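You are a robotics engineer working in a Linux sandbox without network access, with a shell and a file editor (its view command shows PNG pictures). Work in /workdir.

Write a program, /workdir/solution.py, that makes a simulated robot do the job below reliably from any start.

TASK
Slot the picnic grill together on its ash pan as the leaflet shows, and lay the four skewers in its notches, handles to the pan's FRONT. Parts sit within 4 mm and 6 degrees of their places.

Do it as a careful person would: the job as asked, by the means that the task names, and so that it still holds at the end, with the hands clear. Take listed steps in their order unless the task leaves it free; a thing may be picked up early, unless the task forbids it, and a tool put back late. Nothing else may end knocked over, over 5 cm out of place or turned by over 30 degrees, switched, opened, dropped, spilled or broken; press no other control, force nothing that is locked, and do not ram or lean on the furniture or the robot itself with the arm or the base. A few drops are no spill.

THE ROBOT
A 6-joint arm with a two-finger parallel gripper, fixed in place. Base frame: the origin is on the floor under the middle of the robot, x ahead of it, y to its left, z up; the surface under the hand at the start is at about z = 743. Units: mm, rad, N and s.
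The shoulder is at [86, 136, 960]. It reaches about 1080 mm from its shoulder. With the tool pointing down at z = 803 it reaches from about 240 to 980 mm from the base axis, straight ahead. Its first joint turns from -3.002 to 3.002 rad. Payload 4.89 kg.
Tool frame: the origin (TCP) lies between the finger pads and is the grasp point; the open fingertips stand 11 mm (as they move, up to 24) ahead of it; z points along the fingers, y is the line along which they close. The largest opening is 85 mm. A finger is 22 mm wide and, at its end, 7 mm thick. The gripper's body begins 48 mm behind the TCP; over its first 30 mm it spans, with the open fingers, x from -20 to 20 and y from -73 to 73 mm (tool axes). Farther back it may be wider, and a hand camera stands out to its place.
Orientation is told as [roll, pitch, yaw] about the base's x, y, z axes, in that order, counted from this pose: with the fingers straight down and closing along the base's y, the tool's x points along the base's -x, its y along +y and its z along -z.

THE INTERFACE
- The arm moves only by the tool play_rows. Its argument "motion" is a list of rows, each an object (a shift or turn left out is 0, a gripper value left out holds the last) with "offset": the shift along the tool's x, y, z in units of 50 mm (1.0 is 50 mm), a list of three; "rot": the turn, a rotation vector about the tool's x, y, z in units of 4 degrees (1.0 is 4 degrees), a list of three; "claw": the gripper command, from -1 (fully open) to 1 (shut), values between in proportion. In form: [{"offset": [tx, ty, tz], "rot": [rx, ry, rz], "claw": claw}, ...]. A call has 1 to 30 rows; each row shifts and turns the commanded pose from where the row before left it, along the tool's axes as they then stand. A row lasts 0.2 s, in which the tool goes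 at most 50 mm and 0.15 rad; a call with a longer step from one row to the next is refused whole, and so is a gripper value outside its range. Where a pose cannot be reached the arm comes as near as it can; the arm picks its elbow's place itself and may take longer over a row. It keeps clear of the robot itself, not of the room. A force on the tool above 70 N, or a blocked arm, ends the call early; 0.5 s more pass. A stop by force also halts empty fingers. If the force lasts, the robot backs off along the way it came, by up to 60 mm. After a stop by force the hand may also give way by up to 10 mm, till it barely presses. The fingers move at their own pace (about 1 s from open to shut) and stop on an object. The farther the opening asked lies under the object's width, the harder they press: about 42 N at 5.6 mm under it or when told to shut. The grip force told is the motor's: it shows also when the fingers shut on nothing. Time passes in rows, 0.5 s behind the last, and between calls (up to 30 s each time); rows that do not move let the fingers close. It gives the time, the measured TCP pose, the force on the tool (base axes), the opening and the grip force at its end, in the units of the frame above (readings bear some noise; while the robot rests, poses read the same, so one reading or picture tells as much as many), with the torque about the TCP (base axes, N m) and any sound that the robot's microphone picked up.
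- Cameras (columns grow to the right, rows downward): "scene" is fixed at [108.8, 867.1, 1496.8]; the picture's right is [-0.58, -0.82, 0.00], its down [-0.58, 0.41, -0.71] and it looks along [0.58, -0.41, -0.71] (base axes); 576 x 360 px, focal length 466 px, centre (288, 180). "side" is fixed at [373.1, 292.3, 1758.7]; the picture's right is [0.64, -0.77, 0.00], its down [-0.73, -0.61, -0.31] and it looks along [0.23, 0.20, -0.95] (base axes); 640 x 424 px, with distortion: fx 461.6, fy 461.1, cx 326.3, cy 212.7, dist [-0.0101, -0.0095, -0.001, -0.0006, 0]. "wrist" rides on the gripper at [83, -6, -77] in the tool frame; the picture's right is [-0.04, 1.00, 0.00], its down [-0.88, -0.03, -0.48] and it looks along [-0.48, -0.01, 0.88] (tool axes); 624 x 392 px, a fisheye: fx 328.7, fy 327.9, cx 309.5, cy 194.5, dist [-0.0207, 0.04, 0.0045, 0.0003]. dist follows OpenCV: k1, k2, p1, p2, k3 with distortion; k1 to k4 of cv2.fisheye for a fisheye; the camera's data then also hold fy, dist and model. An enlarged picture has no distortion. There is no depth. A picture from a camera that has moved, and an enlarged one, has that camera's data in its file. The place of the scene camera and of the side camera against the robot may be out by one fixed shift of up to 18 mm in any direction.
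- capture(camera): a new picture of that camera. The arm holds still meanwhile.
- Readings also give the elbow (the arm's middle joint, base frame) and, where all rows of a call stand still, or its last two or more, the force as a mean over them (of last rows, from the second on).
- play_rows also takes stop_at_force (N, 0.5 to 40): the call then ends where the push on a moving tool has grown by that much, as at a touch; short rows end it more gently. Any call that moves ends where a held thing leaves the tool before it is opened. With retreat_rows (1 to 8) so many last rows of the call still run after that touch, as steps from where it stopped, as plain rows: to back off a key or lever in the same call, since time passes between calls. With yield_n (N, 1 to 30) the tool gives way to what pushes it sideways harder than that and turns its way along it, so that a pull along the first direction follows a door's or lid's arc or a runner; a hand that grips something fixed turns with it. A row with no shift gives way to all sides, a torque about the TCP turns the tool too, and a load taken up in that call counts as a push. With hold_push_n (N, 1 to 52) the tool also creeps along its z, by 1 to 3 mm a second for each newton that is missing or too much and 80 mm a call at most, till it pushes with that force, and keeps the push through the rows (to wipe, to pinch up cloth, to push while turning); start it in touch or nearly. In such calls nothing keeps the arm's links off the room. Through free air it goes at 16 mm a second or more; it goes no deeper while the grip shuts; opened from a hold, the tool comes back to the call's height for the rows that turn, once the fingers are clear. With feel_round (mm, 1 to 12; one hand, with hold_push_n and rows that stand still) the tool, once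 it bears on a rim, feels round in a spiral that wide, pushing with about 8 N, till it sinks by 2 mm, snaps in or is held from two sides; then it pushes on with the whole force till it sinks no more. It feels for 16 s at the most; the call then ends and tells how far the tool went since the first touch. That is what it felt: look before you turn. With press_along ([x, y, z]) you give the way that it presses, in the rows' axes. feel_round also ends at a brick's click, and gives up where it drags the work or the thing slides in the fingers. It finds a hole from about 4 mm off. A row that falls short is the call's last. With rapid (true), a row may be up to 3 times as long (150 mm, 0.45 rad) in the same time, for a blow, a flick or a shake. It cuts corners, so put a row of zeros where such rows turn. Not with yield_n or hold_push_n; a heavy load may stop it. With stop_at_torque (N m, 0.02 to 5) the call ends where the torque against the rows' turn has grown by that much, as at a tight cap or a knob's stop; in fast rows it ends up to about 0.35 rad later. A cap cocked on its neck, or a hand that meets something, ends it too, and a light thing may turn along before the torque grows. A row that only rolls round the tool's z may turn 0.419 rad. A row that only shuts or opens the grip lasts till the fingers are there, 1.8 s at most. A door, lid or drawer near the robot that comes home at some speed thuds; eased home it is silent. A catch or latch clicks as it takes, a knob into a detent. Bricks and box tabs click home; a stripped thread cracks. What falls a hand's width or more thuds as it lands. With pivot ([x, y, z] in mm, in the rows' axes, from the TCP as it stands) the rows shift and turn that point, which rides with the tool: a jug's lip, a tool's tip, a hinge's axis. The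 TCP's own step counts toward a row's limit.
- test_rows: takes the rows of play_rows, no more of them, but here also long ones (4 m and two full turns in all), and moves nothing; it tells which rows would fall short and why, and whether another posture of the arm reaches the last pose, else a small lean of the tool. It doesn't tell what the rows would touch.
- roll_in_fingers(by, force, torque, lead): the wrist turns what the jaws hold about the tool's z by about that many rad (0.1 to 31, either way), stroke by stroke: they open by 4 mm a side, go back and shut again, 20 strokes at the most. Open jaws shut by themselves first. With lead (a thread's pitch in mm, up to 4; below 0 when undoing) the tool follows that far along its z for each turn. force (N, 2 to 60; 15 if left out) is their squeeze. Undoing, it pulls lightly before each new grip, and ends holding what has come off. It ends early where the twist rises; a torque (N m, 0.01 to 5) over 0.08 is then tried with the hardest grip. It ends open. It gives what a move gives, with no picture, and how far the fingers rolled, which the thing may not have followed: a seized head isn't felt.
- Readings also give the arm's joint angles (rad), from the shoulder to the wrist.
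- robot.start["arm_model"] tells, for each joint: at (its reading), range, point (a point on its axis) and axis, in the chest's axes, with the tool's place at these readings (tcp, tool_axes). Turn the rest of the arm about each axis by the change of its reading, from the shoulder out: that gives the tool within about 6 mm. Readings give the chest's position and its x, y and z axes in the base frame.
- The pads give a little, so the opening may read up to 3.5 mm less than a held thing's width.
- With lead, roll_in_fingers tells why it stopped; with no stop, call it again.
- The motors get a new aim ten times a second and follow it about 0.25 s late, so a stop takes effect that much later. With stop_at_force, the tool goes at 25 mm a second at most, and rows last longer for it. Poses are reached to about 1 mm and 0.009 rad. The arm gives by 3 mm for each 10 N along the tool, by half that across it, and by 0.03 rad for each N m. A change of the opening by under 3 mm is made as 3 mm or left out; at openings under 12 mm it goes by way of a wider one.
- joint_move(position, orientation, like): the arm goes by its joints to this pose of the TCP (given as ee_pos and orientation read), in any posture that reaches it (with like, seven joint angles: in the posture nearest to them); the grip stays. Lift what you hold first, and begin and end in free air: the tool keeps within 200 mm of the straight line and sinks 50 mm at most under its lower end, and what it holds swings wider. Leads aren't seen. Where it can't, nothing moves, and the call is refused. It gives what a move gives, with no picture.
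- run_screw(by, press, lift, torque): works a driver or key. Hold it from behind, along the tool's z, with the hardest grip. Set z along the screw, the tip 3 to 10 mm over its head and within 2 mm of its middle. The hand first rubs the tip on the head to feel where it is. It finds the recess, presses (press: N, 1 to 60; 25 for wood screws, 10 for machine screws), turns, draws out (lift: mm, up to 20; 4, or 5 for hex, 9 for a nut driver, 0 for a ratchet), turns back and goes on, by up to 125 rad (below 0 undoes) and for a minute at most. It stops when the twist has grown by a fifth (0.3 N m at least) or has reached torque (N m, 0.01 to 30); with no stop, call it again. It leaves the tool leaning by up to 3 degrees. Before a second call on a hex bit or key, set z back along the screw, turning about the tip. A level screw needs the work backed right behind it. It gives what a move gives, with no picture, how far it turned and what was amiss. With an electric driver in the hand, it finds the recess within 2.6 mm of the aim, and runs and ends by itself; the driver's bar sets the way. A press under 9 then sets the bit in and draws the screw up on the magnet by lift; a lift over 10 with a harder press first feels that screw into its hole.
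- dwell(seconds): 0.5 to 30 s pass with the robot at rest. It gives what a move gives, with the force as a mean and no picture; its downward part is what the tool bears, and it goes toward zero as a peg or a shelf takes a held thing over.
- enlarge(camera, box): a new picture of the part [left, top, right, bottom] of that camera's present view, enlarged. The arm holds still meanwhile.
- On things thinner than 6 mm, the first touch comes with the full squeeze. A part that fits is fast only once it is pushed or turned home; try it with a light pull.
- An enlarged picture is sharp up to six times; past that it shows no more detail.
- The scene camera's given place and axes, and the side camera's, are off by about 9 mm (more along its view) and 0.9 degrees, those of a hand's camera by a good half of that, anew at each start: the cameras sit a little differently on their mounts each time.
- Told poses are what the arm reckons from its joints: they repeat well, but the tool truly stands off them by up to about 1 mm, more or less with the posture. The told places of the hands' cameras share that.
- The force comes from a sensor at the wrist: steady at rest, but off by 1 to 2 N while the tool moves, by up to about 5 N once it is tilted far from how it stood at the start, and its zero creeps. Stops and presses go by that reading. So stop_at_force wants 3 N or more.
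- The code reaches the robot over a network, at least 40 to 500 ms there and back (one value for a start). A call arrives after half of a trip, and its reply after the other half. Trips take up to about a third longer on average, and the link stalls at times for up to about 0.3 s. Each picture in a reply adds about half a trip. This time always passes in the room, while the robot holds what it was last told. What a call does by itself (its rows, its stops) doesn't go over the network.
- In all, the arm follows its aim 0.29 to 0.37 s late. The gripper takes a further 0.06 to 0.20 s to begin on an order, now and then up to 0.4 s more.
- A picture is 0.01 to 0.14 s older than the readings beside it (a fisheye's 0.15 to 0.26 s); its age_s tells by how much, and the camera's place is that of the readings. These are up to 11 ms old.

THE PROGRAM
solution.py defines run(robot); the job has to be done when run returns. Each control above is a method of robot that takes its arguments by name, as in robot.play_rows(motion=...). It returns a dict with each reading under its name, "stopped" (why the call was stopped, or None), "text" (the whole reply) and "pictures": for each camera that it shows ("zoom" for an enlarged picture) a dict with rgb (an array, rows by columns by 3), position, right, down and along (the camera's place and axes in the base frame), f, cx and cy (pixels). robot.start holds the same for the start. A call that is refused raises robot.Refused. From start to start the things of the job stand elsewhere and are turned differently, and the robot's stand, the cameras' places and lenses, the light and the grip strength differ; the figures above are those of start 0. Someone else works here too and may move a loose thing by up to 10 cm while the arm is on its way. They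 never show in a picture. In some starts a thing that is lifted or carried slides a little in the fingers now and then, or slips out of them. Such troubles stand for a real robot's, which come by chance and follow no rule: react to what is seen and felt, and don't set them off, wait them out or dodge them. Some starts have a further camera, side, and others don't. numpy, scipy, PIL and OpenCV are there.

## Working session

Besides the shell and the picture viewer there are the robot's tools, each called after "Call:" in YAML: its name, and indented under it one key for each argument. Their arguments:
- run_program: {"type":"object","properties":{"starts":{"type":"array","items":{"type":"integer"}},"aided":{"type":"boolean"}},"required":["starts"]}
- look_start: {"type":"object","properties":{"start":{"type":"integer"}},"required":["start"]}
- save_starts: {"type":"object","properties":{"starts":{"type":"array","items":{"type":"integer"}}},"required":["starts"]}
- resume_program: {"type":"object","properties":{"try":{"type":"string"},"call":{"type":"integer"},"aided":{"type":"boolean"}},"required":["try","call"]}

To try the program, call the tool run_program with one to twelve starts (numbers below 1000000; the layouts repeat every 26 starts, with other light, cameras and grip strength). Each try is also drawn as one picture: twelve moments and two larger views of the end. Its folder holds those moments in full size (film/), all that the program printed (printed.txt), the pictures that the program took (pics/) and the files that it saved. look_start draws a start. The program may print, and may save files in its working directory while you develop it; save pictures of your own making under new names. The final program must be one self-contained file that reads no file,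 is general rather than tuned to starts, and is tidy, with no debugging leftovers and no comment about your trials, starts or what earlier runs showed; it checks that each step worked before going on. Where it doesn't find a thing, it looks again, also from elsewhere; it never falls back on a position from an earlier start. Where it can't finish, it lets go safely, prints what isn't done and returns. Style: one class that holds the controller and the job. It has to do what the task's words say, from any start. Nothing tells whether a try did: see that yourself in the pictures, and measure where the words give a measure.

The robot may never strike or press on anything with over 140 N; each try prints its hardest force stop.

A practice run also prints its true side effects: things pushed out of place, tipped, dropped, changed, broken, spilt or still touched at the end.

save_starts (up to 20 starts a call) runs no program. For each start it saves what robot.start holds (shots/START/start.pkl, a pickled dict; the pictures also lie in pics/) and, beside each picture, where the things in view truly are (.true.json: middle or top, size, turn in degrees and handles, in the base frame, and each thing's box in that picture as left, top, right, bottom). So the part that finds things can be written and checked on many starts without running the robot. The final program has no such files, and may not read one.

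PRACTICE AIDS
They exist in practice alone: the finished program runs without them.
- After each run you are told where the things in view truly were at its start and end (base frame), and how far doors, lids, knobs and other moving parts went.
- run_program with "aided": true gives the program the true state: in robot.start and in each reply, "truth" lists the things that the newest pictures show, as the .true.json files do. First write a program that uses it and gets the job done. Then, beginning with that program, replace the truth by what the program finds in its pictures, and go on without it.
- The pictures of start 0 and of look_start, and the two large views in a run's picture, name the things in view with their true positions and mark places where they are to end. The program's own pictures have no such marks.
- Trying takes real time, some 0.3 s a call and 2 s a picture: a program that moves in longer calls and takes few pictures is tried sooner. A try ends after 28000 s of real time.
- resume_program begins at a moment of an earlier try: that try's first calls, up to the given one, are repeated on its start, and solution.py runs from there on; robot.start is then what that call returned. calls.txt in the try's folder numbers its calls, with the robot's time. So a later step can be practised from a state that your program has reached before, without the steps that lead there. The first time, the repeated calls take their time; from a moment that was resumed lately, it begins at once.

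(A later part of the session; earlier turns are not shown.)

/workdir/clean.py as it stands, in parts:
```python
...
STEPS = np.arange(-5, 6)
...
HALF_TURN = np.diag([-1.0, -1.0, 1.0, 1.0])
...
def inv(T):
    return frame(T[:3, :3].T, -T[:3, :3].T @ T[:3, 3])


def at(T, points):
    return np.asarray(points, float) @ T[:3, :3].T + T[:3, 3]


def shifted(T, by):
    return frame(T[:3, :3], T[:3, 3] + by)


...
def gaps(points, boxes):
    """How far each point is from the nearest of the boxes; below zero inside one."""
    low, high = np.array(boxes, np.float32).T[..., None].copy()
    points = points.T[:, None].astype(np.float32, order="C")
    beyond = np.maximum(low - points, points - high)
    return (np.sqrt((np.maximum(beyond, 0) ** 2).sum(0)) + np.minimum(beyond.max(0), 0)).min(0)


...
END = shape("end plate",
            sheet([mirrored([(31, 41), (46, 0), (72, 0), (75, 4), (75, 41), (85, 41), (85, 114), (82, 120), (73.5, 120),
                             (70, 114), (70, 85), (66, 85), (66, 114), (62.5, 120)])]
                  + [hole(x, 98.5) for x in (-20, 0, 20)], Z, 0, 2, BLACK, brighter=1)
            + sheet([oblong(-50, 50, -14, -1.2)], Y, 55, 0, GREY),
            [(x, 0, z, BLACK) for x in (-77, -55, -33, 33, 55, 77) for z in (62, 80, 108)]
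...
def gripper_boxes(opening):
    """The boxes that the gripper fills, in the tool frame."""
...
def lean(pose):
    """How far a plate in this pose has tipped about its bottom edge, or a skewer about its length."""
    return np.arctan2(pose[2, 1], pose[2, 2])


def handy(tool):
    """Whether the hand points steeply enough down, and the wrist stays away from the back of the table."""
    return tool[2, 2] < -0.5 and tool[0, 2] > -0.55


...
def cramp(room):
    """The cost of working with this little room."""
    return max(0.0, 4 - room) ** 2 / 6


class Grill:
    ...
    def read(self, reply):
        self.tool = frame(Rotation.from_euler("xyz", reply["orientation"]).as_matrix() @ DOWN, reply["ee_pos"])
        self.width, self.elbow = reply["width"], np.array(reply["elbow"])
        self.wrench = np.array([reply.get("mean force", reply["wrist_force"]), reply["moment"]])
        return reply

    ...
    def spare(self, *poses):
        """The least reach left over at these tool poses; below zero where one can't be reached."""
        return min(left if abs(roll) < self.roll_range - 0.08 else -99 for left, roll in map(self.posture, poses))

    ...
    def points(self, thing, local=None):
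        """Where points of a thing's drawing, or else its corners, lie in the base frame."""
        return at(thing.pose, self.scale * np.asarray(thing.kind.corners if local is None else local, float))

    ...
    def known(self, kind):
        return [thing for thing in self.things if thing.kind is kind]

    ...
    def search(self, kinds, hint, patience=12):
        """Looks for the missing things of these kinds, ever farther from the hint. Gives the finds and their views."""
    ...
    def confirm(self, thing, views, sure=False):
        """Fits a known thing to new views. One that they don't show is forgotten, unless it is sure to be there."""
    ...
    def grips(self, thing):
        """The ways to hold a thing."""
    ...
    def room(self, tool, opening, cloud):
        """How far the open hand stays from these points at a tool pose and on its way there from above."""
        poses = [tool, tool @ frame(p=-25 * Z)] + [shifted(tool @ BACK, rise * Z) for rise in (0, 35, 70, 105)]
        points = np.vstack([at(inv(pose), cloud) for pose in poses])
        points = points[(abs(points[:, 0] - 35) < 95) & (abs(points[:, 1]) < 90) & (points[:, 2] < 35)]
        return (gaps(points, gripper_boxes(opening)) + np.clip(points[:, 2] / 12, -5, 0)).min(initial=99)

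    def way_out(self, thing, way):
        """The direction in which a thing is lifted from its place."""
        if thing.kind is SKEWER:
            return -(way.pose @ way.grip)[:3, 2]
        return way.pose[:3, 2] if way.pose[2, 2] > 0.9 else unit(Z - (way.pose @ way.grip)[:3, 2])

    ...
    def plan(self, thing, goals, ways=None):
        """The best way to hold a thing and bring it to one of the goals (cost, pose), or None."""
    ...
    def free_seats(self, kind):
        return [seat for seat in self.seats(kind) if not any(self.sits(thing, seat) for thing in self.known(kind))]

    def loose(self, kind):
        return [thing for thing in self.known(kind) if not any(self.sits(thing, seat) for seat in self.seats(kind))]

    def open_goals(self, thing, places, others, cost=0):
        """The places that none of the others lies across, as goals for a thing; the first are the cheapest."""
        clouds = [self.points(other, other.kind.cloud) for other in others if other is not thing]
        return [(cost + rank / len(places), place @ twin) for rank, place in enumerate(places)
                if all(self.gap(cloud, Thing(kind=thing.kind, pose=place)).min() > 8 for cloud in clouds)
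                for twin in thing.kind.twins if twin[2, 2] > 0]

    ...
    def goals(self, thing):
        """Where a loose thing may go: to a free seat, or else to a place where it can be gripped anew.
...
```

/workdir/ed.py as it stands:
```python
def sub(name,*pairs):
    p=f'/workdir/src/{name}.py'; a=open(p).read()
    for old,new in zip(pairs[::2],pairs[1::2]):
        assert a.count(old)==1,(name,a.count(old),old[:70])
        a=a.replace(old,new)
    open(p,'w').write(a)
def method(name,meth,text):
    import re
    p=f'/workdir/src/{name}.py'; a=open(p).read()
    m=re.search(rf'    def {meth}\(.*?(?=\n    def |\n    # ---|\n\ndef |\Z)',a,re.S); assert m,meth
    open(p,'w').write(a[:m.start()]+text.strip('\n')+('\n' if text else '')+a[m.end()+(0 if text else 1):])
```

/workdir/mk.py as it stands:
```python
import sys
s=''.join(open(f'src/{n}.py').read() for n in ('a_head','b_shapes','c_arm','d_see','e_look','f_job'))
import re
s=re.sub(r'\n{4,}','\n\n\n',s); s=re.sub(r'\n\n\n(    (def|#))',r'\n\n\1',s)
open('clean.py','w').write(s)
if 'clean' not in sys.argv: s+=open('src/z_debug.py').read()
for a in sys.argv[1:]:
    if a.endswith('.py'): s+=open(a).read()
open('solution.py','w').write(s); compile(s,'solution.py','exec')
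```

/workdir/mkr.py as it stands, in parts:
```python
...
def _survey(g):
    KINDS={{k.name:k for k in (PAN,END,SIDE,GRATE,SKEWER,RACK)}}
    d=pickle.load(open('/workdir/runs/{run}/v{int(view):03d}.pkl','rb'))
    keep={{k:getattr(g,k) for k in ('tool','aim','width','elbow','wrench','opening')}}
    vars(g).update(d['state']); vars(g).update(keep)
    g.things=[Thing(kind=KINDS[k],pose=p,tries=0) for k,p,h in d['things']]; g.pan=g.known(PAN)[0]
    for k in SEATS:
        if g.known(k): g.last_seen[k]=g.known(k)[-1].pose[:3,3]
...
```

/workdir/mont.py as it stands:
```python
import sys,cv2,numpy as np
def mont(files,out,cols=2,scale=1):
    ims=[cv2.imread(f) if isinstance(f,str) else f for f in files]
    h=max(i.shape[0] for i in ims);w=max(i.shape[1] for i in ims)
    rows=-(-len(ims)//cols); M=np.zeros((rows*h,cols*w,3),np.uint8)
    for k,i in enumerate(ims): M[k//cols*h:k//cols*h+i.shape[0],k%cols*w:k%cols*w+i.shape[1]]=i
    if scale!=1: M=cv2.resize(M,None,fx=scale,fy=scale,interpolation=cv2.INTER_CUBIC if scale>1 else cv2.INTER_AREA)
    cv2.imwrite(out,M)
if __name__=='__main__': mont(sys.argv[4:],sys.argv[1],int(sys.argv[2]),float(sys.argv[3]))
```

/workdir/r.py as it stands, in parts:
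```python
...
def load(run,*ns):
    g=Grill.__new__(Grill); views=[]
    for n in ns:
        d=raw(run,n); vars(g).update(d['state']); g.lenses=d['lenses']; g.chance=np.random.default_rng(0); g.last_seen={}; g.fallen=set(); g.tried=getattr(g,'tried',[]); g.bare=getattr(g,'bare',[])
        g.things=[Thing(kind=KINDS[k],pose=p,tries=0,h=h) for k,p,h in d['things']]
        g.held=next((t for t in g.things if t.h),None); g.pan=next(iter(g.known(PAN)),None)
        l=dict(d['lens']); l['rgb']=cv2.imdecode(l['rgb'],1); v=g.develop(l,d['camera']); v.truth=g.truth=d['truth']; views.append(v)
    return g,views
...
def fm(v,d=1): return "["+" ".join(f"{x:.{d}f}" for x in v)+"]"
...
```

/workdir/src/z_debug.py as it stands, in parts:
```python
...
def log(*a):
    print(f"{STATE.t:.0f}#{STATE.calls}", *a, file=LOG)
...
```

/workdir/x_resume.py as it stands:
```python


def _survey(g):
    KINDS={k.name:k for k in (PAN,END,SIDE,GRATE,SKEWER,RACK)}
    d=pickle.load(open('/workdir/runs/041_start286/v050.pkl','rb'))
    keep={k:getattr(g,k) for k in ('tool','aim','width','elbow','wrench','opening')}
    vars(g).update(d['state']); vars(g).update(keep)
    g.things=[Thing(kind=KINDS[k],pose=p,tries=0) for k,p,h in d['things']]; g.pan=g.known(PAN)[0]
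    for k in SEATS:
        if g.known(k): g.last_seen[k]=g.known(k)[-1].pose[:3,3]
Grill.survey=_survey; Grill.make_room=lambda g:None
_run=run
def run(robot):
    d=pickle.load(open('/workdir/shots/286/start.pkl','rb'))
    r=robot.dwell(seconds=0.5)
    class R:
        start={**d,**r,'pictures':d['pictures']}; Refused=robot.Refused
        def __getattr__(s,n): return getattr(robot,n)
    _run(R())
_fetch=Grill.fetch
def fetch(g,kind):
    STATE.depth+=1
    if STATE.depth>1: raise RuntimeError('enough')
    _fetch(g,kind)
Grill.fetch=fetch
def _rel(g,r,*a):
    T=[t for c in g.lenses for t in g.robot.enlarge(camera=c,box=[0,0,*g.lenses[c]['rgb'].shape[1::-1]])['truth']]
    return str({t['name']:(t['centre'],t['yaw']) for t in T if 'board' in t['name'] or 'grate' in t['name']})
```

```bash
cd /workdir && cat > t29.py <<'E'
from r import *
import re,os
seen={}
for d in sorted(glob.glob('runs/0[2-4]*_start*'),reverse=True):
    run=d[5:]; s=int(run.split('start')[1])
    if not os.path.exists(d+'/log.txt') or seen.get(s%26,0)>=(3 if s%26 in (0,1) else 1): continue
    L=open(d+'/log.txt').read()
    if 'find_front' not in L: continue
    m=re.search(r'confirm v(\d+) True end',L)
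    if not m: continue
    n=int(m.group(1))
    try: g,vs=load(run,n-1,n)
    except Exception as e: continue
    seen[s%26]=seen.get(s%26,0)+1
    e=max(g.known(END),key=lambda p:np.linalg.norm(p.pose[:3,3]-g.shoulder)); g.confirm(e,vs); t=time.process_time()
    p=g.plan(e,g.goals(e)); t=time.process_time()-t
    if not p: print(s%26,run,'NONE'); continue
    c=np.vstack([g.points(o,o.kind.cloud) for o in g.things if o is not e])
    cl=[gaps(at(inv(T@p.grip),c),gripper_boxes(p.opening)).min() for T in (p.entry,p.pose)]
    if p.cost>0.8 or min(cl)<8: print(s%26,run,f'cost {p.cost:.1f} G{fm(p.grip[:3,3],0)} z{p.grip[0,2]:.2f} lean {lean(e.pose):.2f} to {lean(p.pose):.2f} spare {g.spare(p.entry@p.grip):.0f} {g.spare(p.pose@p.grip):.0f} clear {fm(cl)} cpu {t:.1f}')
E
python3 t29.py | sort -n > a.txt; python3 - <<'E'
import ed
ed.sub('f_job','''            cost += cramp(self.room(entry, way.opening, around))
''','''            cost += cramp(min(self.room(pose, way.opening, around) for pose in (entry, tool)))
''')
E
python3 mk.py; python3 t29.py | sort -n > b.txt; cat a.txt; echo; cat b.txt
```

```text
0 037_start260 cost 4.9 G[20 0 119] z-0.66 lean 0.08 to -0.09 spare 6 22 clear [5.5 -1.8] cpu 1.0
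0 041_start286 cost 4.5 G[20 0 118] z-0.66 lean 0.09 to -0.09 spare 7 23 clear [6.0 -1.7] cpu 1.0
0 048_start312 cost 4.9 G[20 0 112] z-0.66 lean 0.08 to -0.09 spare 6 21 clear [5.6 -3.2] cpu 1.0
1 026_start235 cost 7.8 G[-50 0 105] z0.78 lean 0.03 to 0.04 spare 8 9 clear [4.5 2.6] cpu 1.2
1 037_start261 cost 7.9 G[-50 0 105] z0.78 lean 0.03 to 0.04 spare 8 10 clear [4.3 2.5] cpu 1.3
1 048_start313 cost 7.8 G[-50 0 111] z0.66 lean 0.03 to 0.04 spare 6 8 clear [4.8 3.3] cpu 1.3
2 048_start314 cost 0.2 G[0 0 94] z0.18 lean 0.03 to 0.00 spare 71 68 clear [7.3 9.8] cpu 0.3
3 048_start315 cost 0.9 G[0 0 94] z0.18 lean 0.03 to -0.00 spare 21 19 clear [8.2 9.3] cpu 0.3
4 048_start316 cost 1.7 G[0 0 107] z0.51 lean 0.03 to 0.04 spare 16 18 clear [6.3 6.3] cpu 0.4
5 048_start317 cost 1.2 G[-10 0 94] z0.35 lean 0.03 to 0.04 spare 17 19 clear [6.1 4.3] cpu 0.3
6 037_start266 cost 0.9 G[0 0 96] z0.35 lean 0.03 to -0.00 spare 39 37 clear [5.2 7.3] cpu 0.3
8 027_start242 cost 0.3 G[0 0 91] z0.18 lean 0.03 to -0.00 spare 48 46 clear [6.1 8.5] cpu 0.3
9 027_start243 cost 0.2 G[0 0 87] z0.00 lean 0.03 to -0.00 spare 66 64 clear [5.6 7.7] cpu 0.3
10 029_start244 cost 0.3 G[0 0 89] z0.00 lean 0.03 to 0.00 spare 41 39 clear [6.2 8.2] cpu 0.3
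11 029_start245 cost 1.5 G[0 0 108] z-0.18 lean 0.06 to -0.00 spare 43 48 clear [6.1 6.3] cpu 0.7
12 029_start246 cost 0.9 G[0 0 105] z-0.35 lean 0.10 to 0.05 spare 34 39 clear [4.2 0.8] cpu 0.4
13 029_start247 cost 0.2 G[0 0 93] z0.18 lean 0.03 to -0.00 spare 59 57 clear [7.0 9.4] cpu 0.3
14 029_start248 NONE
18 031_start252 cost 0.5 G[0 0 95] z0.35 lean 0.02 to 0.00 spare 40 39 clear [8.0 10.3] cpu 0.3
23 026_start231 cost 0.1 G[0 0 88] z0.00 lean 0.02 to 0.00 spare 98 96 clear [5.8 7.6] cpu 0.2
24 026_start232 cost 4.1 G[-20 0 109] z0.66 lean 0.03 to 0.04 spare 5 7 clear [6.8 5.1] cpu 0.7

0 037_start260 cost 5.9 G[20 0 127] z-0.78 lean 0.08 to -0.04 spare 7 19 clear [8.4 3.9] cpu 1.3
0 041_start286 cost 5.7 G[20 0 126] z-0.78 lean 0.09 to -0.05 spare 8 21 clear [8.5 4.1] cpu 1.3
0 048_start312 cost 5.8 G[20 0 126] z-0.78 lean 0.08 to -0.04 spare 7 19 clear [9.0 4.6] cpu 1.2
1 026_start235 cost 8.3 G[-50 0 119] z0.78 lean 0.03 to 0.04 spare 8 10 clear [6.5 5.3] cpu 1.4
1 037_start261 cost 8.2 G[-50 0 119] z0.78 lean 0.03 to 0.04 spare 9 11 clear [6.6 5.5] cpu 1.3
1 048_start313 cost 8.2 G[-40 0 119] z0.78 lean 0.03 to 0.04 spare 6 8 clear [6.1 4.9] cpu 1.4
2 048_start314 cost 0.2 G[0 0 94] z0.18 lean 0.03 to 0.00 spare 71 68 clear [7.3 9.8] cpu 0.3
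3 048_start315 cost 0.9 G[0 0 94] z0.18 lean 0.03 to -0.00 spare 21 19 clear [8.2 9.3] cpu 0.3
4 048_start316 cost 1.7 G[0 0 107] z0.51 lean 0.03 to 0.04 spare 16 18 clear [6.3 6.3] cpu 0.4
5 048_start317 cost 1.3 G[0 0 102] z0.51 lean 0.03 to -0.00 spare 19 16 clear [7.2 9.8] cpu 0.4
6 037_start266 cost 0.9 G[0 0 96] z0.35 lean 0.03 to -0.00 spare 39 37 clear [5.2 7.3] cpu 0.3
8 027_start242 cost 0.3 G[0 0 91] z0.18 lean 0.03 to -0.00 spare 48 46 clear [6.1 8.5] cpu 0.3
9 027_start243 cost 0.2 G[0 0 87] z0.00 lean 0.03 to -0.00 spare 66 64 clear [5.6 7.7] cpu 0.3
10 029_start244 cost 0.3 G[0 0 89] z0.00 lean 0.03 to 0.00 spare 41 39 clear [6.2 8.2] cpu 0.3
11 029_start245 cost 1.5 G[0 0 108] z-0.18 lean 0.06 to -0.00 spare 43 48 clear [6.1 6.3] cpu 0.9
12 029_start246 cost 0.9 G[10 0 97] z-0.35 lean 0.10 to 0.09 spare 33 34 clear [7.3 6.7] cpu 0.4
13 029_start247 cost 0.2 G[0 0 93] z0.18 lean 0.03 to -0.00 spare 59 57 clear [7.0 9.4] cpu 0.3
14 029_start248 NONE
18 031_start252 cost 0.5 G[0 0 95] z0.35 lean 0.02 to 0.00 spare 40 39 clear [8.0 10.3] cpu 0.3
23 026_start231 cost 0.1 G[0 0 88] z0.00 lean 0.02 to 0.00 spare 98 96 clear [5.8 7.6] cpu 0.3
24 026_start232 cost 4.6 G[-20 0 109] z0.66 lean 0.03 to 0.04 spare 5 7 clear [6.8 5.1] cpu 0.8
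```

```bash
cd /workdir && grep -m6 "confirm.*end\|take end" runs/029_start248/log.txt | cut -c1-160; cat > t30.py <<'E'
from r import *
import collections
g,vs=load('048_start312',47,48)
e=g.loose(END)[0]; g.confirm(e,vs); print(fm(e.pose[:3,3]),lean(e.pose),fm(e.pose[:3,2],2))
goals=g.goals(e); print(len(goals),[round(c,1) for c,_ in goals])
R=[]
for w in g.grips(e):
    entry,tool=w.entry@w.grip,w.pose@w.grip
    if handy(tool): R.append((g.spare(entry,tool,shifted(tool,30*g.way_out(e,w))),w))
R.sort(key=lambda r:-r[0])
c=np.vstack([g.points(o,o.kind.cloud) for o in g.things if o is not e]); own=g.points(e,e.kind.cloud)
print(sum(r[0]>3 for r in R))
for s,w in R[:400:20]:
    T=w.entry@w.grip
    print(f'{s:.0f} cost {w.cost:.1f} G{fm(w.grip[:3,3],0)} z{fm(w.grip[:3,2],2)} to {lean(w.pose):.2f} w{w.width:.0f} room {g.room(T,w.opening,c):.0f} own {g.room(T,w.opening,own):.0f}', [round(g.spare(go@w.grip)) if handy(go@w.grip) else None for _,go in goals[:1]])
E
python3 t30.py
```

```text
146#55 confirm v26 True end s0.73 t1/1 e[0.4 0.2 -0.1] y0.0  
157#59 confirm v28 True end s0.72 t1/1 e[0.4 0.1 0.5] y-0.0  
182#68 take end plate True cost 1.8 G[0 0 103] z[0.51 0.00 -0.86] lean 0.02 to 0.05 goal 0.02 open 22 spare 24 off[0.1 -0.9 0.7] w2.0 g23.4 F[-0.6 1.9 -1.2] 
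210#79 confirm v31 True end s0.70 t2/2 e[0.1 -0.8 -1.7] y-0.4  
210#79 confirm v31 True end s0.76 t2/2 e[0.7 -0.8 -0.6] y-0.3  
231#87 confirm v35 True end s0.76 t2/2 e[-0.2 -0.7 -0.7] y-0.3  
[640.1 744.9 755.6] 0.9406213464768677 [-0.07 0.80 0.59]
1 [0.0]
138
58 cost 7.3 G[12 1 84] z[-0.46 -0.86 -0.20] to 0.94 w82 room -4 own 0 [None]
44 cost 6.3 G[-9 -4 83] z[-0.46 -0.86 -0.20] to 0.94 w82 room -5 own 0 [None]
34 cost 5.6 G[9 -5 81] z[-0.46 -0.82 -0.34] to 0.94 w78 room -4 own 1 [None]
27 cost 6.2 G[16 -7 80] z[-0.46 -0.79 -0.40] to 0.94 w75 room -4 own -2 [None]
22 cost 5.1 G[8 -12 78] z[-0.46 -0.79 -0.40] to 0.94 w75 room -5 own -6 [None]
17 cost 5.4 G[-2 -7 80] z[-0.46 -0.79 -0.40] to 0.94 w75 room -5 own -1 [None]
8 cost 3.9 G[12 -1 83] z[0.00 -0.97 -0.23] to 0.94 w82 room -4 own 1 [None]
2 cost 2.5 G[-6 -9 80] z[-0.24 -0.90 -0.37] to 0.94 w78 room -5 own 1 [None]
-4 cost 3.7 G[-16 -4 82] z[-0.24 -0.90 -0.37] to 0.94 w78 room -5 own 2 [None]
-7 cost 4.7 G[30 0 97] z[-0.78 0.00 -0.62] to 0.30 w2 room 6 own -10 [None]
-10 cost 2.3 G[-5 -11 78] z[-0.24 -0.87 -0.44] to 0.94 w75 room -5 own 2 [None]
-14 cost 8.4 G[40 0 126] z[-0.78 0.00 -0.62] to 0.30 w2 room 32 own 6 [None]
-18 cost 3.3 G[-17 -11 78] z[-0.24 -0.87 -0.44] to 0.94 w75 room -5 own 2 [None]
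-20 cost 7.7 G[50 0 118] z[-0.66 0.00 -0.75] to 0.30 w2 room 18 own 5 [None]
-24 cost 4.7 G[30 0 105] z[-0.66 0.00 -0.75] to 0.30 w2 room 13 own -1 [None]
-27 cost 1.9 G[0 -6 81] z[0.00 -0.92 -0.38] to 0.94 w78 room -5 own 2 [None]
-29 cost 5.3 G[10 0 126] z[-0.78 0.00 -0.62] to 0.30 w2 room 42 own 6 [None]
-31 cost 2.1 G[-6 -6 81] z[0.00 -0.92 -0.38] to 0.94 w78 room -5 own 2 [None]
-34 cost 2.7 G[12 -7 80] z[0.00 -0.89 -0.45] to 0.94 w75 room -4 own 3 [None]
-35 cost 2.6 G[0 0 97] z[-0.66 0.00 -0.75] to 0.30 w2 room 15 own -3 [None]
```

```bash
cd /workdir && python3 - <<'E'
import ed
ed.sub('f_job','''        standing = abs(now) < 0.17
        for to in STEPS[3:8] * 0.045 if standing else {np.clip(now, -most, most) for most in (0.3, 0.6, 0.8, 1.0)}:
''','''        standing, raised = abs(now) < 0.17, {np.clip(now, -most, most) for most in (0.12, 0.3, 0.6, 0.8, 1.0)}
        for to in STEPS[3:8] * 0.045 if standing else raised:
''')
E
python3 mk.py; python3 - <<'E'
from r import *
g,vs=load('048_start312',47,48)
e=g.loose(END)[0]; g.confirm(e,vs); t=time.process_time(); G=g.goals(e); p=g.plan(e,G); print(time.process_time()-t,len(G))
if p: print(p.cost,fm(p.grip[:3,3]),fm(p.grip[:3,2],2),lean(p.pose),p.opening,g.spare(p.entry@p.grip,p.pose@p.grip))
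E
python3 mkr.py 048_start312 46 5
```

```text
8.979593352 1
```

Call:
save_starts:
  starts: [312]

```text
shots/312: start.pkl, pics/000_scene.true.json, pics/000_wrist.true.json, pics/000_side.true.json
```

```bash
cd /workdir && cat > t30.py <<'E'
from r import *
g,vs=load('048_start312',47,48)
e=g.loose(END)[0]; g.confirm(e,vs)
goals=g.goals(e)
R=[]
for w in g.grips(e):
    entry,tool=w.entry@w.grip,w.pose@w.grip
    if handy(tool) and w.width<30: R.append((g.spare(entry,tool,shifted(tool,30*g.way_out(e,w))),w))
R.sort(key=lambda r:-r[0])
c=np.vstack([g.points(o,o.kind.cloud) for o in g.things if o is not e]); own=g.points(e,e.kind.cloud)
print(sum(r[0]>3 for r in R))
for s,w in R[:120:8]:
    T=w.entry@w.grip
    print(f'{s:.0f} {g.spare(T):.0f} {g.spare(w.pose@w.grip):.0f} cost {w.cost:.1f} G{fm(w.grip[:3,3],0)} z{fm(w.grip[:3,2],2)} to {lean(w.pose):.2f} o{w.opening:.0f} room {g.room(T,w.opening,c):.0f} {g.room(w.pose@w.grip,w.opening,c):.0f} own {g.room(T,w.opening,own):.0f}', [round(g.spare(go@w.grip)) if handy(go@w.grip) else None for _,go in goals[:1]])
print([fm(s[:3,3],0) for s in g.free_seats(END)], fm(e.pose[:3,1],2))
E
python3 t30.py
```

```text
54
21 21 82 cost 8.2 G[50 0 97] z[-0.78 0.00 -0.62] to 0.12 o70 room -3 24 own -2 [None]
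14 14 81 cost 9.3 G[50 0 118] z[-0.78 0.00 -0.62] to 0.12 o47 room 15 44 own 4 [None]
11 11 76 cost 8.2 G[40 0 112] z[-0.78 0.00 -0.62] to 0.12 o54 room 12 38 own 1 [None]
9 9 67 cost 7.2 G[40 0 97] z[-0.66 0.00 -0.75] to 0.12 o70 room -3 23 own -2 [None]
6 6 78 cost 14.6 G[50 0 138] z[-0.78 0.00 -0.62] to 0.12 o26 room 38 99 own 5 [None]
5 5 66 cost 7.5 G[40 0 105] z[-0.66 0.00 -0.75] to 0.12 o61 room 4 31 own 1 [None]
3 3 62 cost 5.7 G[30 0 97] z[-0.66 0.00 -0.75] to 0.12 o70 room 0 25 own -2 [None]
2 2 68 cost 10.1 G[50 0 126] z[-0.66 0.00 -0.75] to 0.12 o39 room 23 99 own 4 [None]
1 1 61 cost 4.4 G[10 0 97] z[-0.78 0.00 -0.62] to 0.12 o70 room 4 30 own -7 [None]
-1 -1 67 cost 11.4 G[50 0 132] z[-0.66 0.00 -0.75] to 0.12 o32 room 29 99 own 4 [None]
-2 -2 56 cost 4.7 G[20 0 97] z[-0.66 0.00 -0.75] to 0.12 o70 room 1 26 own -2 [None]
-3 -3 63 cost 9.4 G[40 0 126] z[-0.66 0.00 -0.75] to 0.12 o39 room 25 99 own 4 [None]
-4 -4 64 cost 7.2 G[20 0 126] z[-0.78 0.00 -0.62] to 0.12 o39 room 33 99 own 6 [None]
-5 -5 55 cost 5.0 G[20 0 105] z[-0.66 0.00 -0.75] to 0.12 o61 room 8 32 own 1 [None]
-6 -6 44 cost 8.0 G[50 0 118] z[-0.78 0.00 -0.62] to 0.30 o37 room 21 37 own 2 [None]
['[677 561 747]'] [0.03 -0.59 0.81]
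```

```bash
cd /workdir && python3 - <<'E'
import ed
ed.sub('f_job','''        seats, stops = self.open_goals(thing, self.free_seats(kind), self.known(kind)), []
''','''        seats = self.open_goals(thing, self.free_seats(kind), self.known(kind))
        stops = [(8, seat @ HALF_TURN) for _, seat in seats if kind is END]
''','''        elif kind is END:
            stops = [(8, seat @ HALF_TURN) for _, seat in seats]
''','')
E
python3 mk.py; python3 - <<'E'
from r import *
g,vs=load('048_start312',47,48)
e=g.loose(END)[0]; g.confirm(e,vs); t=time.process_time(); G=g.goals(e); p=g.plan(e,G); print(time.process_time()-t,len(G))
if p: print(p.cost,fm(p.grip[:3,3]),fm(p.grip[:3,2],2),lean(p.pose),p.opening,g.spare(p.entry@p.grip,p.pose@p.grip))
E
python3 mkr.py 048_start312 48 5
```

```text
9.066358787999999 2
17.11264762961916 [40.0 0.0 105.2] [-0.66 0.00 -0.75] 0.11999999999999993 61.30144675162948 5.4460594411795
```

Call:
resume_program:
  try: "048_start312"
  call: 127
  aided: true

```text
start 312: the program ran to its end; ended at 355 s after 1 calls; force stops 0; side effects: none; picture: runs/050_start312/film.png
truly, at the start (base frame, mm): steel ash pan middle [692.0, 452.0, 762.0], turned -81.0 degrees; black end plate middle [623.0, 859.0, 814.0], turned -173.0 degrees; red side plate middle [612.0, 725.0, 789.0], turned 162.0 degrees; black end plate middle [632.0, 791.0, 814.0], turned -173.0 degrees; red side plate middle [650.0, 654.0, 789.0], turned -173.0 degrees; fire grate middle [700.0, 70.0, 767.0], turned 5.0 degrees; flat skewer middle [637.0, 273.0, 748.0], turned -85.0 degrees; flat skewer middle [687.0, 212.0, 765.0], turned -85.0 degrees; flat skewer middle [690.0, 181.0, 765.0], turned -85.0 degrees; flat skewer middle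 [693.0, 149.0, 765.0], turned -85.0 degrees; skewer board middle [694.0, 134.0, 754.0], turned -85.0 degrees
truly, at the end (base frame, mm): steel ash pan middle [692.0, 452.0, 762.0], turned -81.0 degrees; black end plate middle [708.0, 351.0, 810.0], turned -171.0 degrees; red side plate middle [619.0, 745.0, 780.0], turned 161.0 degrees; black end plate middle [635.0, 799.0, 786.0], turned -175.0 degrees; red side plate middle [650.0, 654.0, 789.0], turned -173.0 degrees; fire grate middle [700.0, 70.0, 767.0], turned 5.0 degrees; flat skewer middle [637.0, 273.0, 748.0], turned -85.0 degrees; flat skewer middle [687.0, 212.0, 765.0], turned -85.0 degrees; flat skewer middle [690.0, 181.0, 765.0], turned -85.0 degrees; flat skewer middle [693.0, 149.0, 765.0], turned -85.0 degrees; plate rack middle [636.0, 758.0, 760.0], turned -83.0 degrees; picnic grill leaflet middle [986.0, 498.0, 875.0], turned -86.0 degrees
Traceback (most recent call last):
  File "solution.py", line 1570, in run
    try: g.job()
         ~~~~~^^
  File "solution.py", line 1475, in job
    self.fetch(kind)
    ~~~~~~~~~~^^^^^^
  File "solution.py", line 1598, in fetch
    _fetch(g,kind)
    ~~~~~~^^^^^^^^
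  File "solution.py", line 1440, in fetch
    self.review_rack()
    ~~~~~~~~~~~~~~~~^^
  File "solution.py", line 956, in review_rack
    spot = self.rack.pose[:3, 3]
           ^^^^^^^^^^^^^^
AttributeError: 'NoneType' object has no attribute 'pose'
```

```bash
cd /workdir; cut -c1-170 $(ls -d runs/*_start312 | tail -1)/log.txt | grep -v "confirm\|find v"
```

```text
0#0 Traceback (most recent call last):
  File "solution.py", line 1570, in run
    try: g.job()
         ~~~~~^^
  File "solution.py", line 1475, in job
    self.fetch(kind)
    ~~~~~~~~~~^^^^^^
  File "solution.py", line 1598, in fetch
    _fetch(g,kind)
    ~~~~~~^^^^^^^^
  File "solution.py", line 1440, in fetch
    self.review_rack()
    ~~~~~~~~~~~~~~~~^^
  File "solution.py", line 956, in review_rack
    spot = self.rack.pose[:3, 3]
           ^^^^^^^^^^^^^^
AttributeError: 'NoneType' object has no attribute 'pose'

0#0 END cpu 1 mem 88
```

```bash
cd /workdir && sed -i 's/; g.pan=g.known(PAN)\[0\]$/; g.pan=g.known(PAN)[0]; g.rack=(g.known(RACK)+[None])[0]/' mkr.py && python3 mkr.py 048_start312 48 6
```

```text
(no output)
```

Call:
resume_program:
  try: "048_start312"
  call: 127
  aided: true

```text
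start 312: the program ran to its end; ended at 655 s after 98 calls; force stops 0; side effects: none; picture: runs/051_start312/film.png
truly, at the start (base frame, mm): steel ash pan middle [692.0, 452.0, 762.0], turned -81.0 degrees; black end plate middle [623.0, 859.0, 814.0], turned -173.0 degrees; red side plate middle [612.0, 725.0, 789.0], turned 162.0 degrees; black end plate middle [632.0, 791.0, 814.0], turned -173.0 degrees; red side plate middle [650.0, 654.0, 789.0], turned -173.0 degrees; fire grate middle [700.0, 70.0, 767.0], turned 5.0 degrees; flat skewer middle [637.0, 273.0, 748.0], turned -85.0 degrees; flat skewer middle [687.0, 212.0, 765.0], turned -85.0 degrees; flat skewer middle [690.0, 181.0, 765.0], turned -85.0 degrees; flat skewer middle [693.0, 149.0, 765.0], turned -85.0 degrees; skewer board middle [694.0, 134.0, 754.0], turned -85.0 degrees
truly, at the end (base frame, mm): steel ash pan middle [692.0, 452.0, 762.0], turned -81.0 degrees; black end plate middle [708.0, 351.0, 810.0], turned -171.0 degrees; red side plate middle [617.0, 765.0, 779.0], turned 158.0 degrees; black end plate middle [636.0, 828.0, 786.0], turned -170.0 degrees; red side plate middle [644.0, 675.0, 789.0], turned -174.0 degrees; fire grate middle [700.0, 70.0, 767.0], turned 5.0 degrees; flat skewer middle [637.0, 273.0, 748.0], turned -85.0 degrees; flat skewer middle [687.0, 212.0, 765.0], turned -85.0 degrees; flat skewer middle [690.0, 181.0, 765.0], turned -85.0 degrees; flat skewer middle [693.0, 149.0, 765.0], turned -85.0 degrees; picnic grill leaflet middle [986.0, 498.0, 875.0], turned -86.0 degrees; plate rack middle [633.0, 778.0, 760.0], turned -84.0 degrees
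Not done: end plate, side plate, grate, skewer; enough.
```

```bash
cd /workdir; cut -c1-170 $(ls -d runs/*_start312 | tail -1)/log.txt | grep -v "confirm\|find v\|strain"
```

```text
377#10 plan NONE 2 end s0.80 t54/54 e[0.5 0.2 0.9] y-0.6 
410#17 fingers shut 33.6 
419#21 take end plate False cost 17.1 G[40 0 105] z[-0.66 0.00 -0.75] lean 0.94 to 0.12 goal -0.00 open 61 spare 66 off[-8.7 71.6 -63.9] w61.6 g0.1 F[1.0 1.5 1.2] 
458#37 plan NONE 1 end s0.81 t58/58 e[0.8 0.6 0.6] y0.2 
458#37 plan NONE 2 end s0.81 t58/58 e[0.8 0.6 0.6] y0.2 
502#51 plan NONE 1 end s0.80 t58/58 e[0.7 0.9 0.5] y0.2 
502#51 plan NONE 2 end s0.80 t58/58 e[0.7 0.9 0.5] y0.2 
546#65 plan NONE 1 end s0.80 t58/58 e[0.8 0.6 0.5] y0.2 
546#65 plan NONE 2 end s0.80 t58/58 e[0.8 0.6 0.5] y0.2 
589#79 plan NONE 1 end s0.81 t58/58 e[0.5 0.5 0.6] y0.2 
589#79 plan NONE 2 end s0.81 t58/58 e[0.5 0.5 0.6] y0.2 
632#93 plan NONE 1 end s0.80 t58/58 e[0.5 0.5 0.8] y0.2 
632#93 plan NONE 2 end s0.80 t58/58 e[0.5 0.5 0.8] y0.2 
655#97 END cpu 107 mem 251
```

```bash
cd /workdir && python3 mk.py && awk 'length>120' clean.py; rm -rf runs/04[2-5]_* runs/050_* ; df -h . | tail -1
```

```text
/dev/vda        252G   19G   63G  23% /
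```

Call:
run_program:
  starts: [338,339,336,318,319,320,321,324]
  aided: true

```text
start 338: the program ran to its end; ended at 1768 s after 460 calls; force stops 0; side effects: none; picture: runs/052_start338/film.png
truly, at the start (base frame, mm): steel ash pan middle [692.0, 452.0, 762.0], turned -81.0 degrees; black end plate middle [623.0, 859.0, 814.0], turned -173.0 degrees; red side plate middle [612.0, 725.0, 789.0], turned 162.0 degrees; black end plate middle [632.0, 791.0, 814.0], turned -173.0 degrees; red side plate middle [650.0, 654.0, 789.0], turned -173.0 degrees; fire grate middle [700.0, 69.0, 767.0], turned 5.0 degrees; flat skewer middle [637.0, 272.0, 748.0], turned -85.0 degrees; flat skewer middle [687.0, 212.0, 765.0], turned -85.0 degrees; flat skewer middle [690.0, 181.0, 765.0], turned -85.0 degrees; flat skewer middle [693.0, 149.0, 765.0], turned -85.0 degrees
truly, at the end (base frame, mm): steel ash pan middle [692.0, 452.0, 762.0], turned -81.0 degrees; black end plate middle [610.0, 927.0, 755.0], turned -173.0 degrees; red side plate middle [618.0, 743.0, 780.0], turned 161.0 degrees; black end plate middle [629.0, 836.0, 773.0], turned -172.0 degrees; red side plate middle [650.0, 654.0, 789.0], turned -173.0 degrees; fire grate middle [700.0, 69.0, 767.0], turned 5.0 degrees; flat skewer middle [637.0, 272.0, 748.0], turned -85.0 degrees; flat skewer middle [687.0, 212.0, 765.0], turned -85.0 degrees; flat skewer middle [690.0, 181.0, 765.0], turned -85.0 degrees; flat skewer middle [693.0, 149.0, 765.0], turned -85.0 degrees; picnic grill leaflet middle [986.0, 498.0, 875.0], turned -86.0 degrees; plate rack middle [636.0, 758.0, 760.0], turned -83.0 degrees
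Not done: end plate, side plate, grate, skewer; 2 end plate(s) couldn't be seated.

start 339: the program ran to its end; ended at 1001 s after 423 calls; force stops 0; side effects: none; picture: runs/052_start339/film.png
truly, at the start (base frame, mm): steel ash pan middle [639.0, 414.0, 755.0], turned -84.0 degrees; black end plate middle [584.0, 855.0, 805.0], turned -1.0 degrees; red side plate middle [587.0, 736.0, 780.0], turned 19.0 degrees; black end plate middle [583.0, 791.0, 805.0], turned -1.0 degrees; red side plate middle [581.0, 666.0, 780.0], turned 179.0 degrees; fire grate middle [641.0, 50.0, 761.0], turned -178.0 degrees; flat skewer middle [635.0, 230.0, 762.0], turned -88.0 degrees; flat skewer middle [645.0, 199.0, 762.0], turned -89.0 degrees; flat skewer middle [637.0, 165.0, 762.0], turned -88.0 degrees; flat skewer middle [649.0, 138.0, 762.0], turned -89.0 degrees; skewer board middle [639.0, 117.0, 749.0], turned -88.0 degrees
truly, at the end (base frame, mm): steel ash pan middle [640.0, 414.0, 755.0], turned -84.0 degrees; black end plate middle [630.0, 510.0, 800.0], turned 6.0 degrees; red side plate middle [574.0, 408.0, 825.0], turned 96.0 degrees; black end plate middle [650.0, 318.0, 800.0], turned -174.0 degrees; red side plate middle [707.0, 421.0, 825.0], turned 96.0 degrees; fire grate middle [640.0, 416.0, 810.0], turned 96.0 degrees; flat skewer middle [617.0, 435.0, 851.0], turned -85.0 degrees; flat skewer middle [613.0, 483.0, 851.0], turned -84.0 degrees; flat skewer middle [626.0, 341.0, 851.0], turned -84.0 degrees; flat skewer middle [622.0, 389.0, 851.0], turned -85.0 degrees; picnic grill leaflet middle [976.0, 488.0, 870.0], turned -96.0 degrees; plate rack middle [582.0, 753.0, 753.0], turned -91.0 degrees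; skewer board middle [639.0, 117.0, 749.0], turned -88.0 degrees
The grill is built and the four skewers lie in its notches.

start 336: the program ran to its end; ended at 1022 s after 397 calls; force stops 0; side effects: none; picture: runs/052_start336/film.png
truly, at the start (base frame, mm): steel ash pan middle [615.0, 451.0, 765.0], turned -79.0 degrees; black end plate middle [561.0, 877.0, 817.0], turned 9.0 degrees; red side plate middle [580.0, 748.0, 792.0], turned 9.0 degrees; black end plate middle [571.0, 811.0, 817.0], turned 9.0 degrees; red side plate middle [590.0, 682.0, 792.0], turned -171.0 degrees; fire grate middle [667.0, 75.0, 771.0], turned -170.0 degrees; flat skewer middle [636.0, 257.0, 769.0], turned -80.0 degrees; flat skewer middle [641.0, 224.0, 769.0], turned -80.0 degrees; flat skewer middle [647.0, 191.0, 769.0], turned -78.0 degrees; flat skewer middle [653.0, 158.0, 769.0], turned -80.0 degrees; skewer board middle [655.0, 143.0, 758.0], turned -80.0 degrees
truly, at the end (base frame, mm): steel ash pan middle [614.0, 450.0, 765.0], turned -79.0 degrees; black end plate middle [594.0, 549.0, 812.0], turned 11.0 degrees; red side plate middle [546.0, 436.0, 838.0], turned 102.0 degrees; black end plate middle [635.0, 351.0, 812.0], turned -169.0 degrees; red side plate middle [682.0, 464.0, 838.0], turned -78.0 degrees; fire grate middle [613.0, 451.0, 823.0], turned -78.0 degrees; flat skewer middle [588.0, 469.0, 866.0], turned -78.0 degrees; flat skewer middle [577.0, 517.0, 866.0], turned -78.0 degrees; flat skewer middle [608.0, 373.0, 866.0], turned -78.0 degrees; flat skewer middle [598.0, 421.0, 866.0], turned -78.0 degrees; picnic grill leaflet middle [929.0, 533.0, 880.0], turned -94.0 degrees; plate rack middle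 [575.0, 783.0, 764.0], turned -81.0 degrees
The grill is built and the four skewers lie in its notches.

start 318: the program ran to its end; ended at 942 s after 355 calls; force stops 0; side effects: none; picture: runs/052_start318/film.png
truly, at the start (base frame, mm): steel ash pan middle [556.0, 428.0, 764.0], turned -83.0 degrees; black end plate middle [502.0, 816.0, 813.0], turned 12.0 degrees; red side plate middle [529.0, 696.0, 789.0], turned 12.0 degrees; black end plate middle [516.0, 755.0, 813.0], turned 12.0 degrees; red side plate middle [542.0, 634.0, 789.0], turned -168.0 degrees; fire grate middle [562.0, 66.0, 770.0], turned -176.0 degrees; flat skewer middle [548.0, 250.0, 770.0], turned -85.0 degrees; flat skewer middle [552.0, 208.0, 770.0], turned -86.0 degrees; flat skewer middle [554.0, 177.0, 770.0], turned -86.0 degrees; flat skewer middle [556.0, 146.0, 770.0], turned -86.0 degrees; skewer board middle [557.0, 131.0, 758.0], turned -86.0 degrees
truly, at the end (base frame, mm): steel ash pan middle [556.0, 428.0, 764.0], turned -83.0 degrees; black end plate middle [544.0, 522.0, 809.0], turned 7.0 degrees; red side plate middle [491.0, 420.0, 833.0], turned -83.0 degrees; black end plate middle [568.0, 333.0, 809.0], turned -173.0 degrees; red side plate middle [621.0, 436.0, 833.0], turned -82.0 degrees; fire grate middle [556.0, 428.0, 818.0], turned -82.0 degrees; flat skewer middle [527.0, 494.0, 859.0], turned -82.0 degrees; flat skewer middle [538.0, 402.0, 859.0], turned -82.0 degrees; flat skewer middle [544.0, 356.0, 859.0], turned -83.0 degrees; flat skewer middle [533.0, 448.0, 859.0], turned -82.0 degrees; picnic grill leaflet middle [888.0, 444.0, 879.0], turned -71.0 degrees; plate rack middle [521.0, 729.0, 763.0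], turned -78.0 degrees; skewer board middle [557.0, 131.0, 758.0], turned -86.0 degrees
The grill is built and the four skewers lie in its notches.

start 319: the program ran to its end; ended at 952 s after 378 calls; force stops 0; side effects: none; picture: runs/052_start319/film.png
truly, at the start (base frame, mm): steel ash pan middle [682.0, 290.0, 756.0], turned -85.0 degrees; black end plate middle [585.0, 689.0, 808.0], turned 13.0 degrees; red side plate middle [615.0, 561.0, 782.0], turned 13.0 degrees; black end plate middle [601.0, 624.0, 808.0], turned 13.0 degrees; red side plate middle [631.0, 497.0, 782.0], turned 13.0 degrees; fire grate middle [686.0, -99.0, 762.0], turned -175.0 degrees; flat skewer middle [677.0, 130.0, 760.0], turned -101.0 degrees; flat skewer middle [686.0, 68.0, 762.0], turned -82.0 degrees; flat skewer middle [691.0, 32.0, 762.0], turned -82.0 degrees; flat skewer middle [696.0, -4.0, 762.0], turned -82.0 degrees
truly, at the end (base frame, mm): steel ash pan middle [682.0, 290.0, 756.0], turned -85.0 degrees; black end plate middle [674.0, 390.0, 803.0], turned 5.0 degrees; red side plate middle [613.0, 284.0, 829.0], turned -85.0 degrees; black end plate middle [691.0, 189.0, 803.0], turned -175.0 degrees; red side plate middle [752.0, 296.0, 829.0], turned -85.0 degrees; fire grate middle [682.0, 290.0, 813.0], turned 94.0 degrees; flat skewer middle [653.0, 362.0, 856.0], turned -85.0 degrees; flat skewer middle [666.0, 214.0, 856.0], turned -85.0 degrees; flat skewer middle [662.0, 263.0, 856.0], turned -85.0 degrees; flat skewer middle [658.0, 312.0, 856.0], turned -85.0 degrees; picnic grill leaflet middle [996.0, 306.0, 870.0], turned -67.0 degrees; plate rack middle [607.0, 596.0, 754.0], turned -77.0 degrees
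The grill is built and the four skewers lie in its notches.

start 320: the program ran to its end; ended at 955 s after 366 calls; force stops 0; side effects: none; picture: runs/052_start320/film.png
truly, at the start (base frame, mm): steel ash pan middle [567.0, 319.0, 750.0], turned -80.0 degrees; black end plate middle [576.0, 722.0, 801.0], turned -6.0 degrees; red side plate middle [562.0, 596.0, 776.0], turned 174.0 degrees; black end plate middle [569.0, 658.0, 801.0], turned -6.0 degrees; red side plate middle [537.0, 539.0, 776.0], turned 157.0 degrees; fire grate middle [624.0, -79.0, 757.0], turned -179.0 degrees; flat skewer middle [592.0, 116.0, 758.0], turned -92.0 degrees; flat skewer middle [608.0, 72.0, 758.0], turned -87.0 degrees; flat skewer middle [610.0, 38.0, 758.0], turned -87.0 degrees; flat skewer middle [609.0, 12.0, 758.0], turned -86.0 degrees; skewer board middle [612.0, -11.0, 745.0], turned -87.0 degrees
truly, at the end (base frame, mm): steel ash pan middle [567.0, 319.0, 750.0], turned -80.0 degrees; black end plate middle [550.0, 416.0, 796.0], turned 10.0 degrees; red side plate middle [634.0, 332.0, 821.0], turned -80.0 degrees; black end plate middle [585.0, 223.0, 796.0], turned -170.0 degrees; red side plate middle [500.0, 308.0, 821.0], turned -80.0 degrees; fire grate middle [566.0, 320.0, 806.0], turned 100.0 degrees; flat skewer middle [532.0, 386.0, 848.0], turned -80.0 degrees; flat skewer middle [541.0, 339.0, 848.0], turned -80.0 degrees; flat skewer middle [558.0, 246.0, 848.0], turned -79.0 degrees; flat skewer middle [549.0, 292.0, 848.0], turned -80.0 degrees; picnic grill leaflet middle [898.0, 342.0, 865.0], turned -90.0 degrees; plate rack middle [566.0, 631.0, 749.0], turned -96.0 degrees
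The grill is built and the four skewers lie in its notches.

start 321: the program ran to its end; ended at 894 s after 346 calls; force stops 0; side effects: none; picture: runs/052_start321/film.png
truly, at the start (base frame, mm): steel ash pan middle [627.0, 190.0, 764.0], turned -81.0 degrees; black end plate middle [652.0, 606.0, 813.0], turned 0.0 degrees; red side plate middle [652.0, 484.0, 789.0], turned -165.0 degrees; black end plate middle [652.0, 544.0, 813.0], turned 0.0 degrees; red side plate middle [652.0, 421.0, 789.0], turned 180.0 degrees; fire grate middle [593.0, -186.0, 770.0], turned 177.0 degrees; flat skewer middle [608.0, 7.0, 770.0], turned -93.0 degrees; flat skewer middle [596.0, -32.0, 770.0], turned -99.0 degrees; flat skewer middle [604.0, -64.0, 770.0], turned -93.0 degrees; flat skewer middle [603.0, -94.0, 770.0], turned -89.0 degrees; plate rack middle [652.0, 517.0, 762.0], turned -90.0 degrees
truly, at the end (base frame, mm): steel ash pan middle [628.0, 190.0, 764.0], turned -81.0 degrees; black end plate middle [613.0, 284.0, 808.0], turned 9.0 degrees; red side plate middle [692.0, 201.0, 832.0], turned 99.0 degrees; black end plate middle [642.0, 97.0, 808.0], turned -171.0 degrees; red side plate middle [564.0, 180.0, 832.0], turned -81.0 degrees; fire grate middle [628.0, 189.0, 818.0], turned -81.0 degrees; flat skewer middle [617.0, 118.0, 858.0], turned -81.0 degrees; flat skewer middle [610.0, 164.0, 858.0], turned -81.0 degrees; flat skewer middle [603.0, 210.0, 858.0], turned -81.0 degrees; flat skewer middle [596.0, 255.0, 858.0], turned -81.0 degrees; plate rack middle [652.0, 518.0, 762.0], turned -90.0 degrees; picnic grill leaflet middle [958.0, 150.0, 879.0], turned -112.0 degrees; skewer board middle [601.0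, -117.0, 758.0], turned -93.0 degrees
The grill is built and the four skewers lie in its notches.

start 324: the program ran to its end; ended at 922 s after 358 calls; force stops 0; side effects: none; picture: runs/052_start324/film.png
truly, at the start (base frame, mm): steel ash pan middle [621.0, 312.0, 764.0], turned -83.0 degrees; black end plate middle [628.0, 730.0, 817.0], turned 178.0 degrees; red side plate middle [639.0, 583.0, 791.0], turned 160.0 degrees; black end plate middle [609.0, 673.0, 817.0], turned -162.0 degrees; red side plate middle [621.0, 523.0, 791.0], turned 178.0 degrees; fire grate middle [656.0, -95.0, 770.0], turned -168.0 degrees; flat skewer middle [615.0, 102.0, 770.0], turned -78.0 degrees; flat skewer middle [623.0, 67.0, 770.0], turned -78.0 degrees; flat skewer middle [626.0, 33.0, 770.0], turned -81.0 degrees; flat skewer middle [637.0, -5.0, 770.0], turned -78.0 degrees; skewer board middle [641.0, -22.0, 757.0], turned -78.0 degrees
truly, at the end (base frame, mm): steel ash pan middle [622.0, 311.0, 764.0], turned -83.0 degrees; black end plate middle [609.0, 413.0, 812.0], turned 7.0 degrees; red side plate middle [552.0, 303.0, 838.0], turned 97.0 degrees; black end plate middle [635.0, 210.0, 812.0], turned -173.0 degrees; red side plate middle [692.0, 321.0, 838.0], turned -83.0 degrees; fire grate middle [622.0, 311.0, 823.0], turned 97.0 degrees; flat skewer middle [596.0, 333.0, 866.0], turned -83.0 degrees; flat skewer middle [603.0, 283.0, 866.0], turned -82.0 degrees; flat skewer middle [610.0, 234.0, 866.0], turned -83.0 degrees; flat skewer middle [590.0, 383.0, 866.0], turned -83.0 degrees; plate rack middle [624.0, 628.0, 763.0], turned -92.0 degrees; picnic grill leaflet middle [991.0, 324.0, 878.0], turned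 -92.0 degrees
The grill is built and the four skewers lie in its notches.
```

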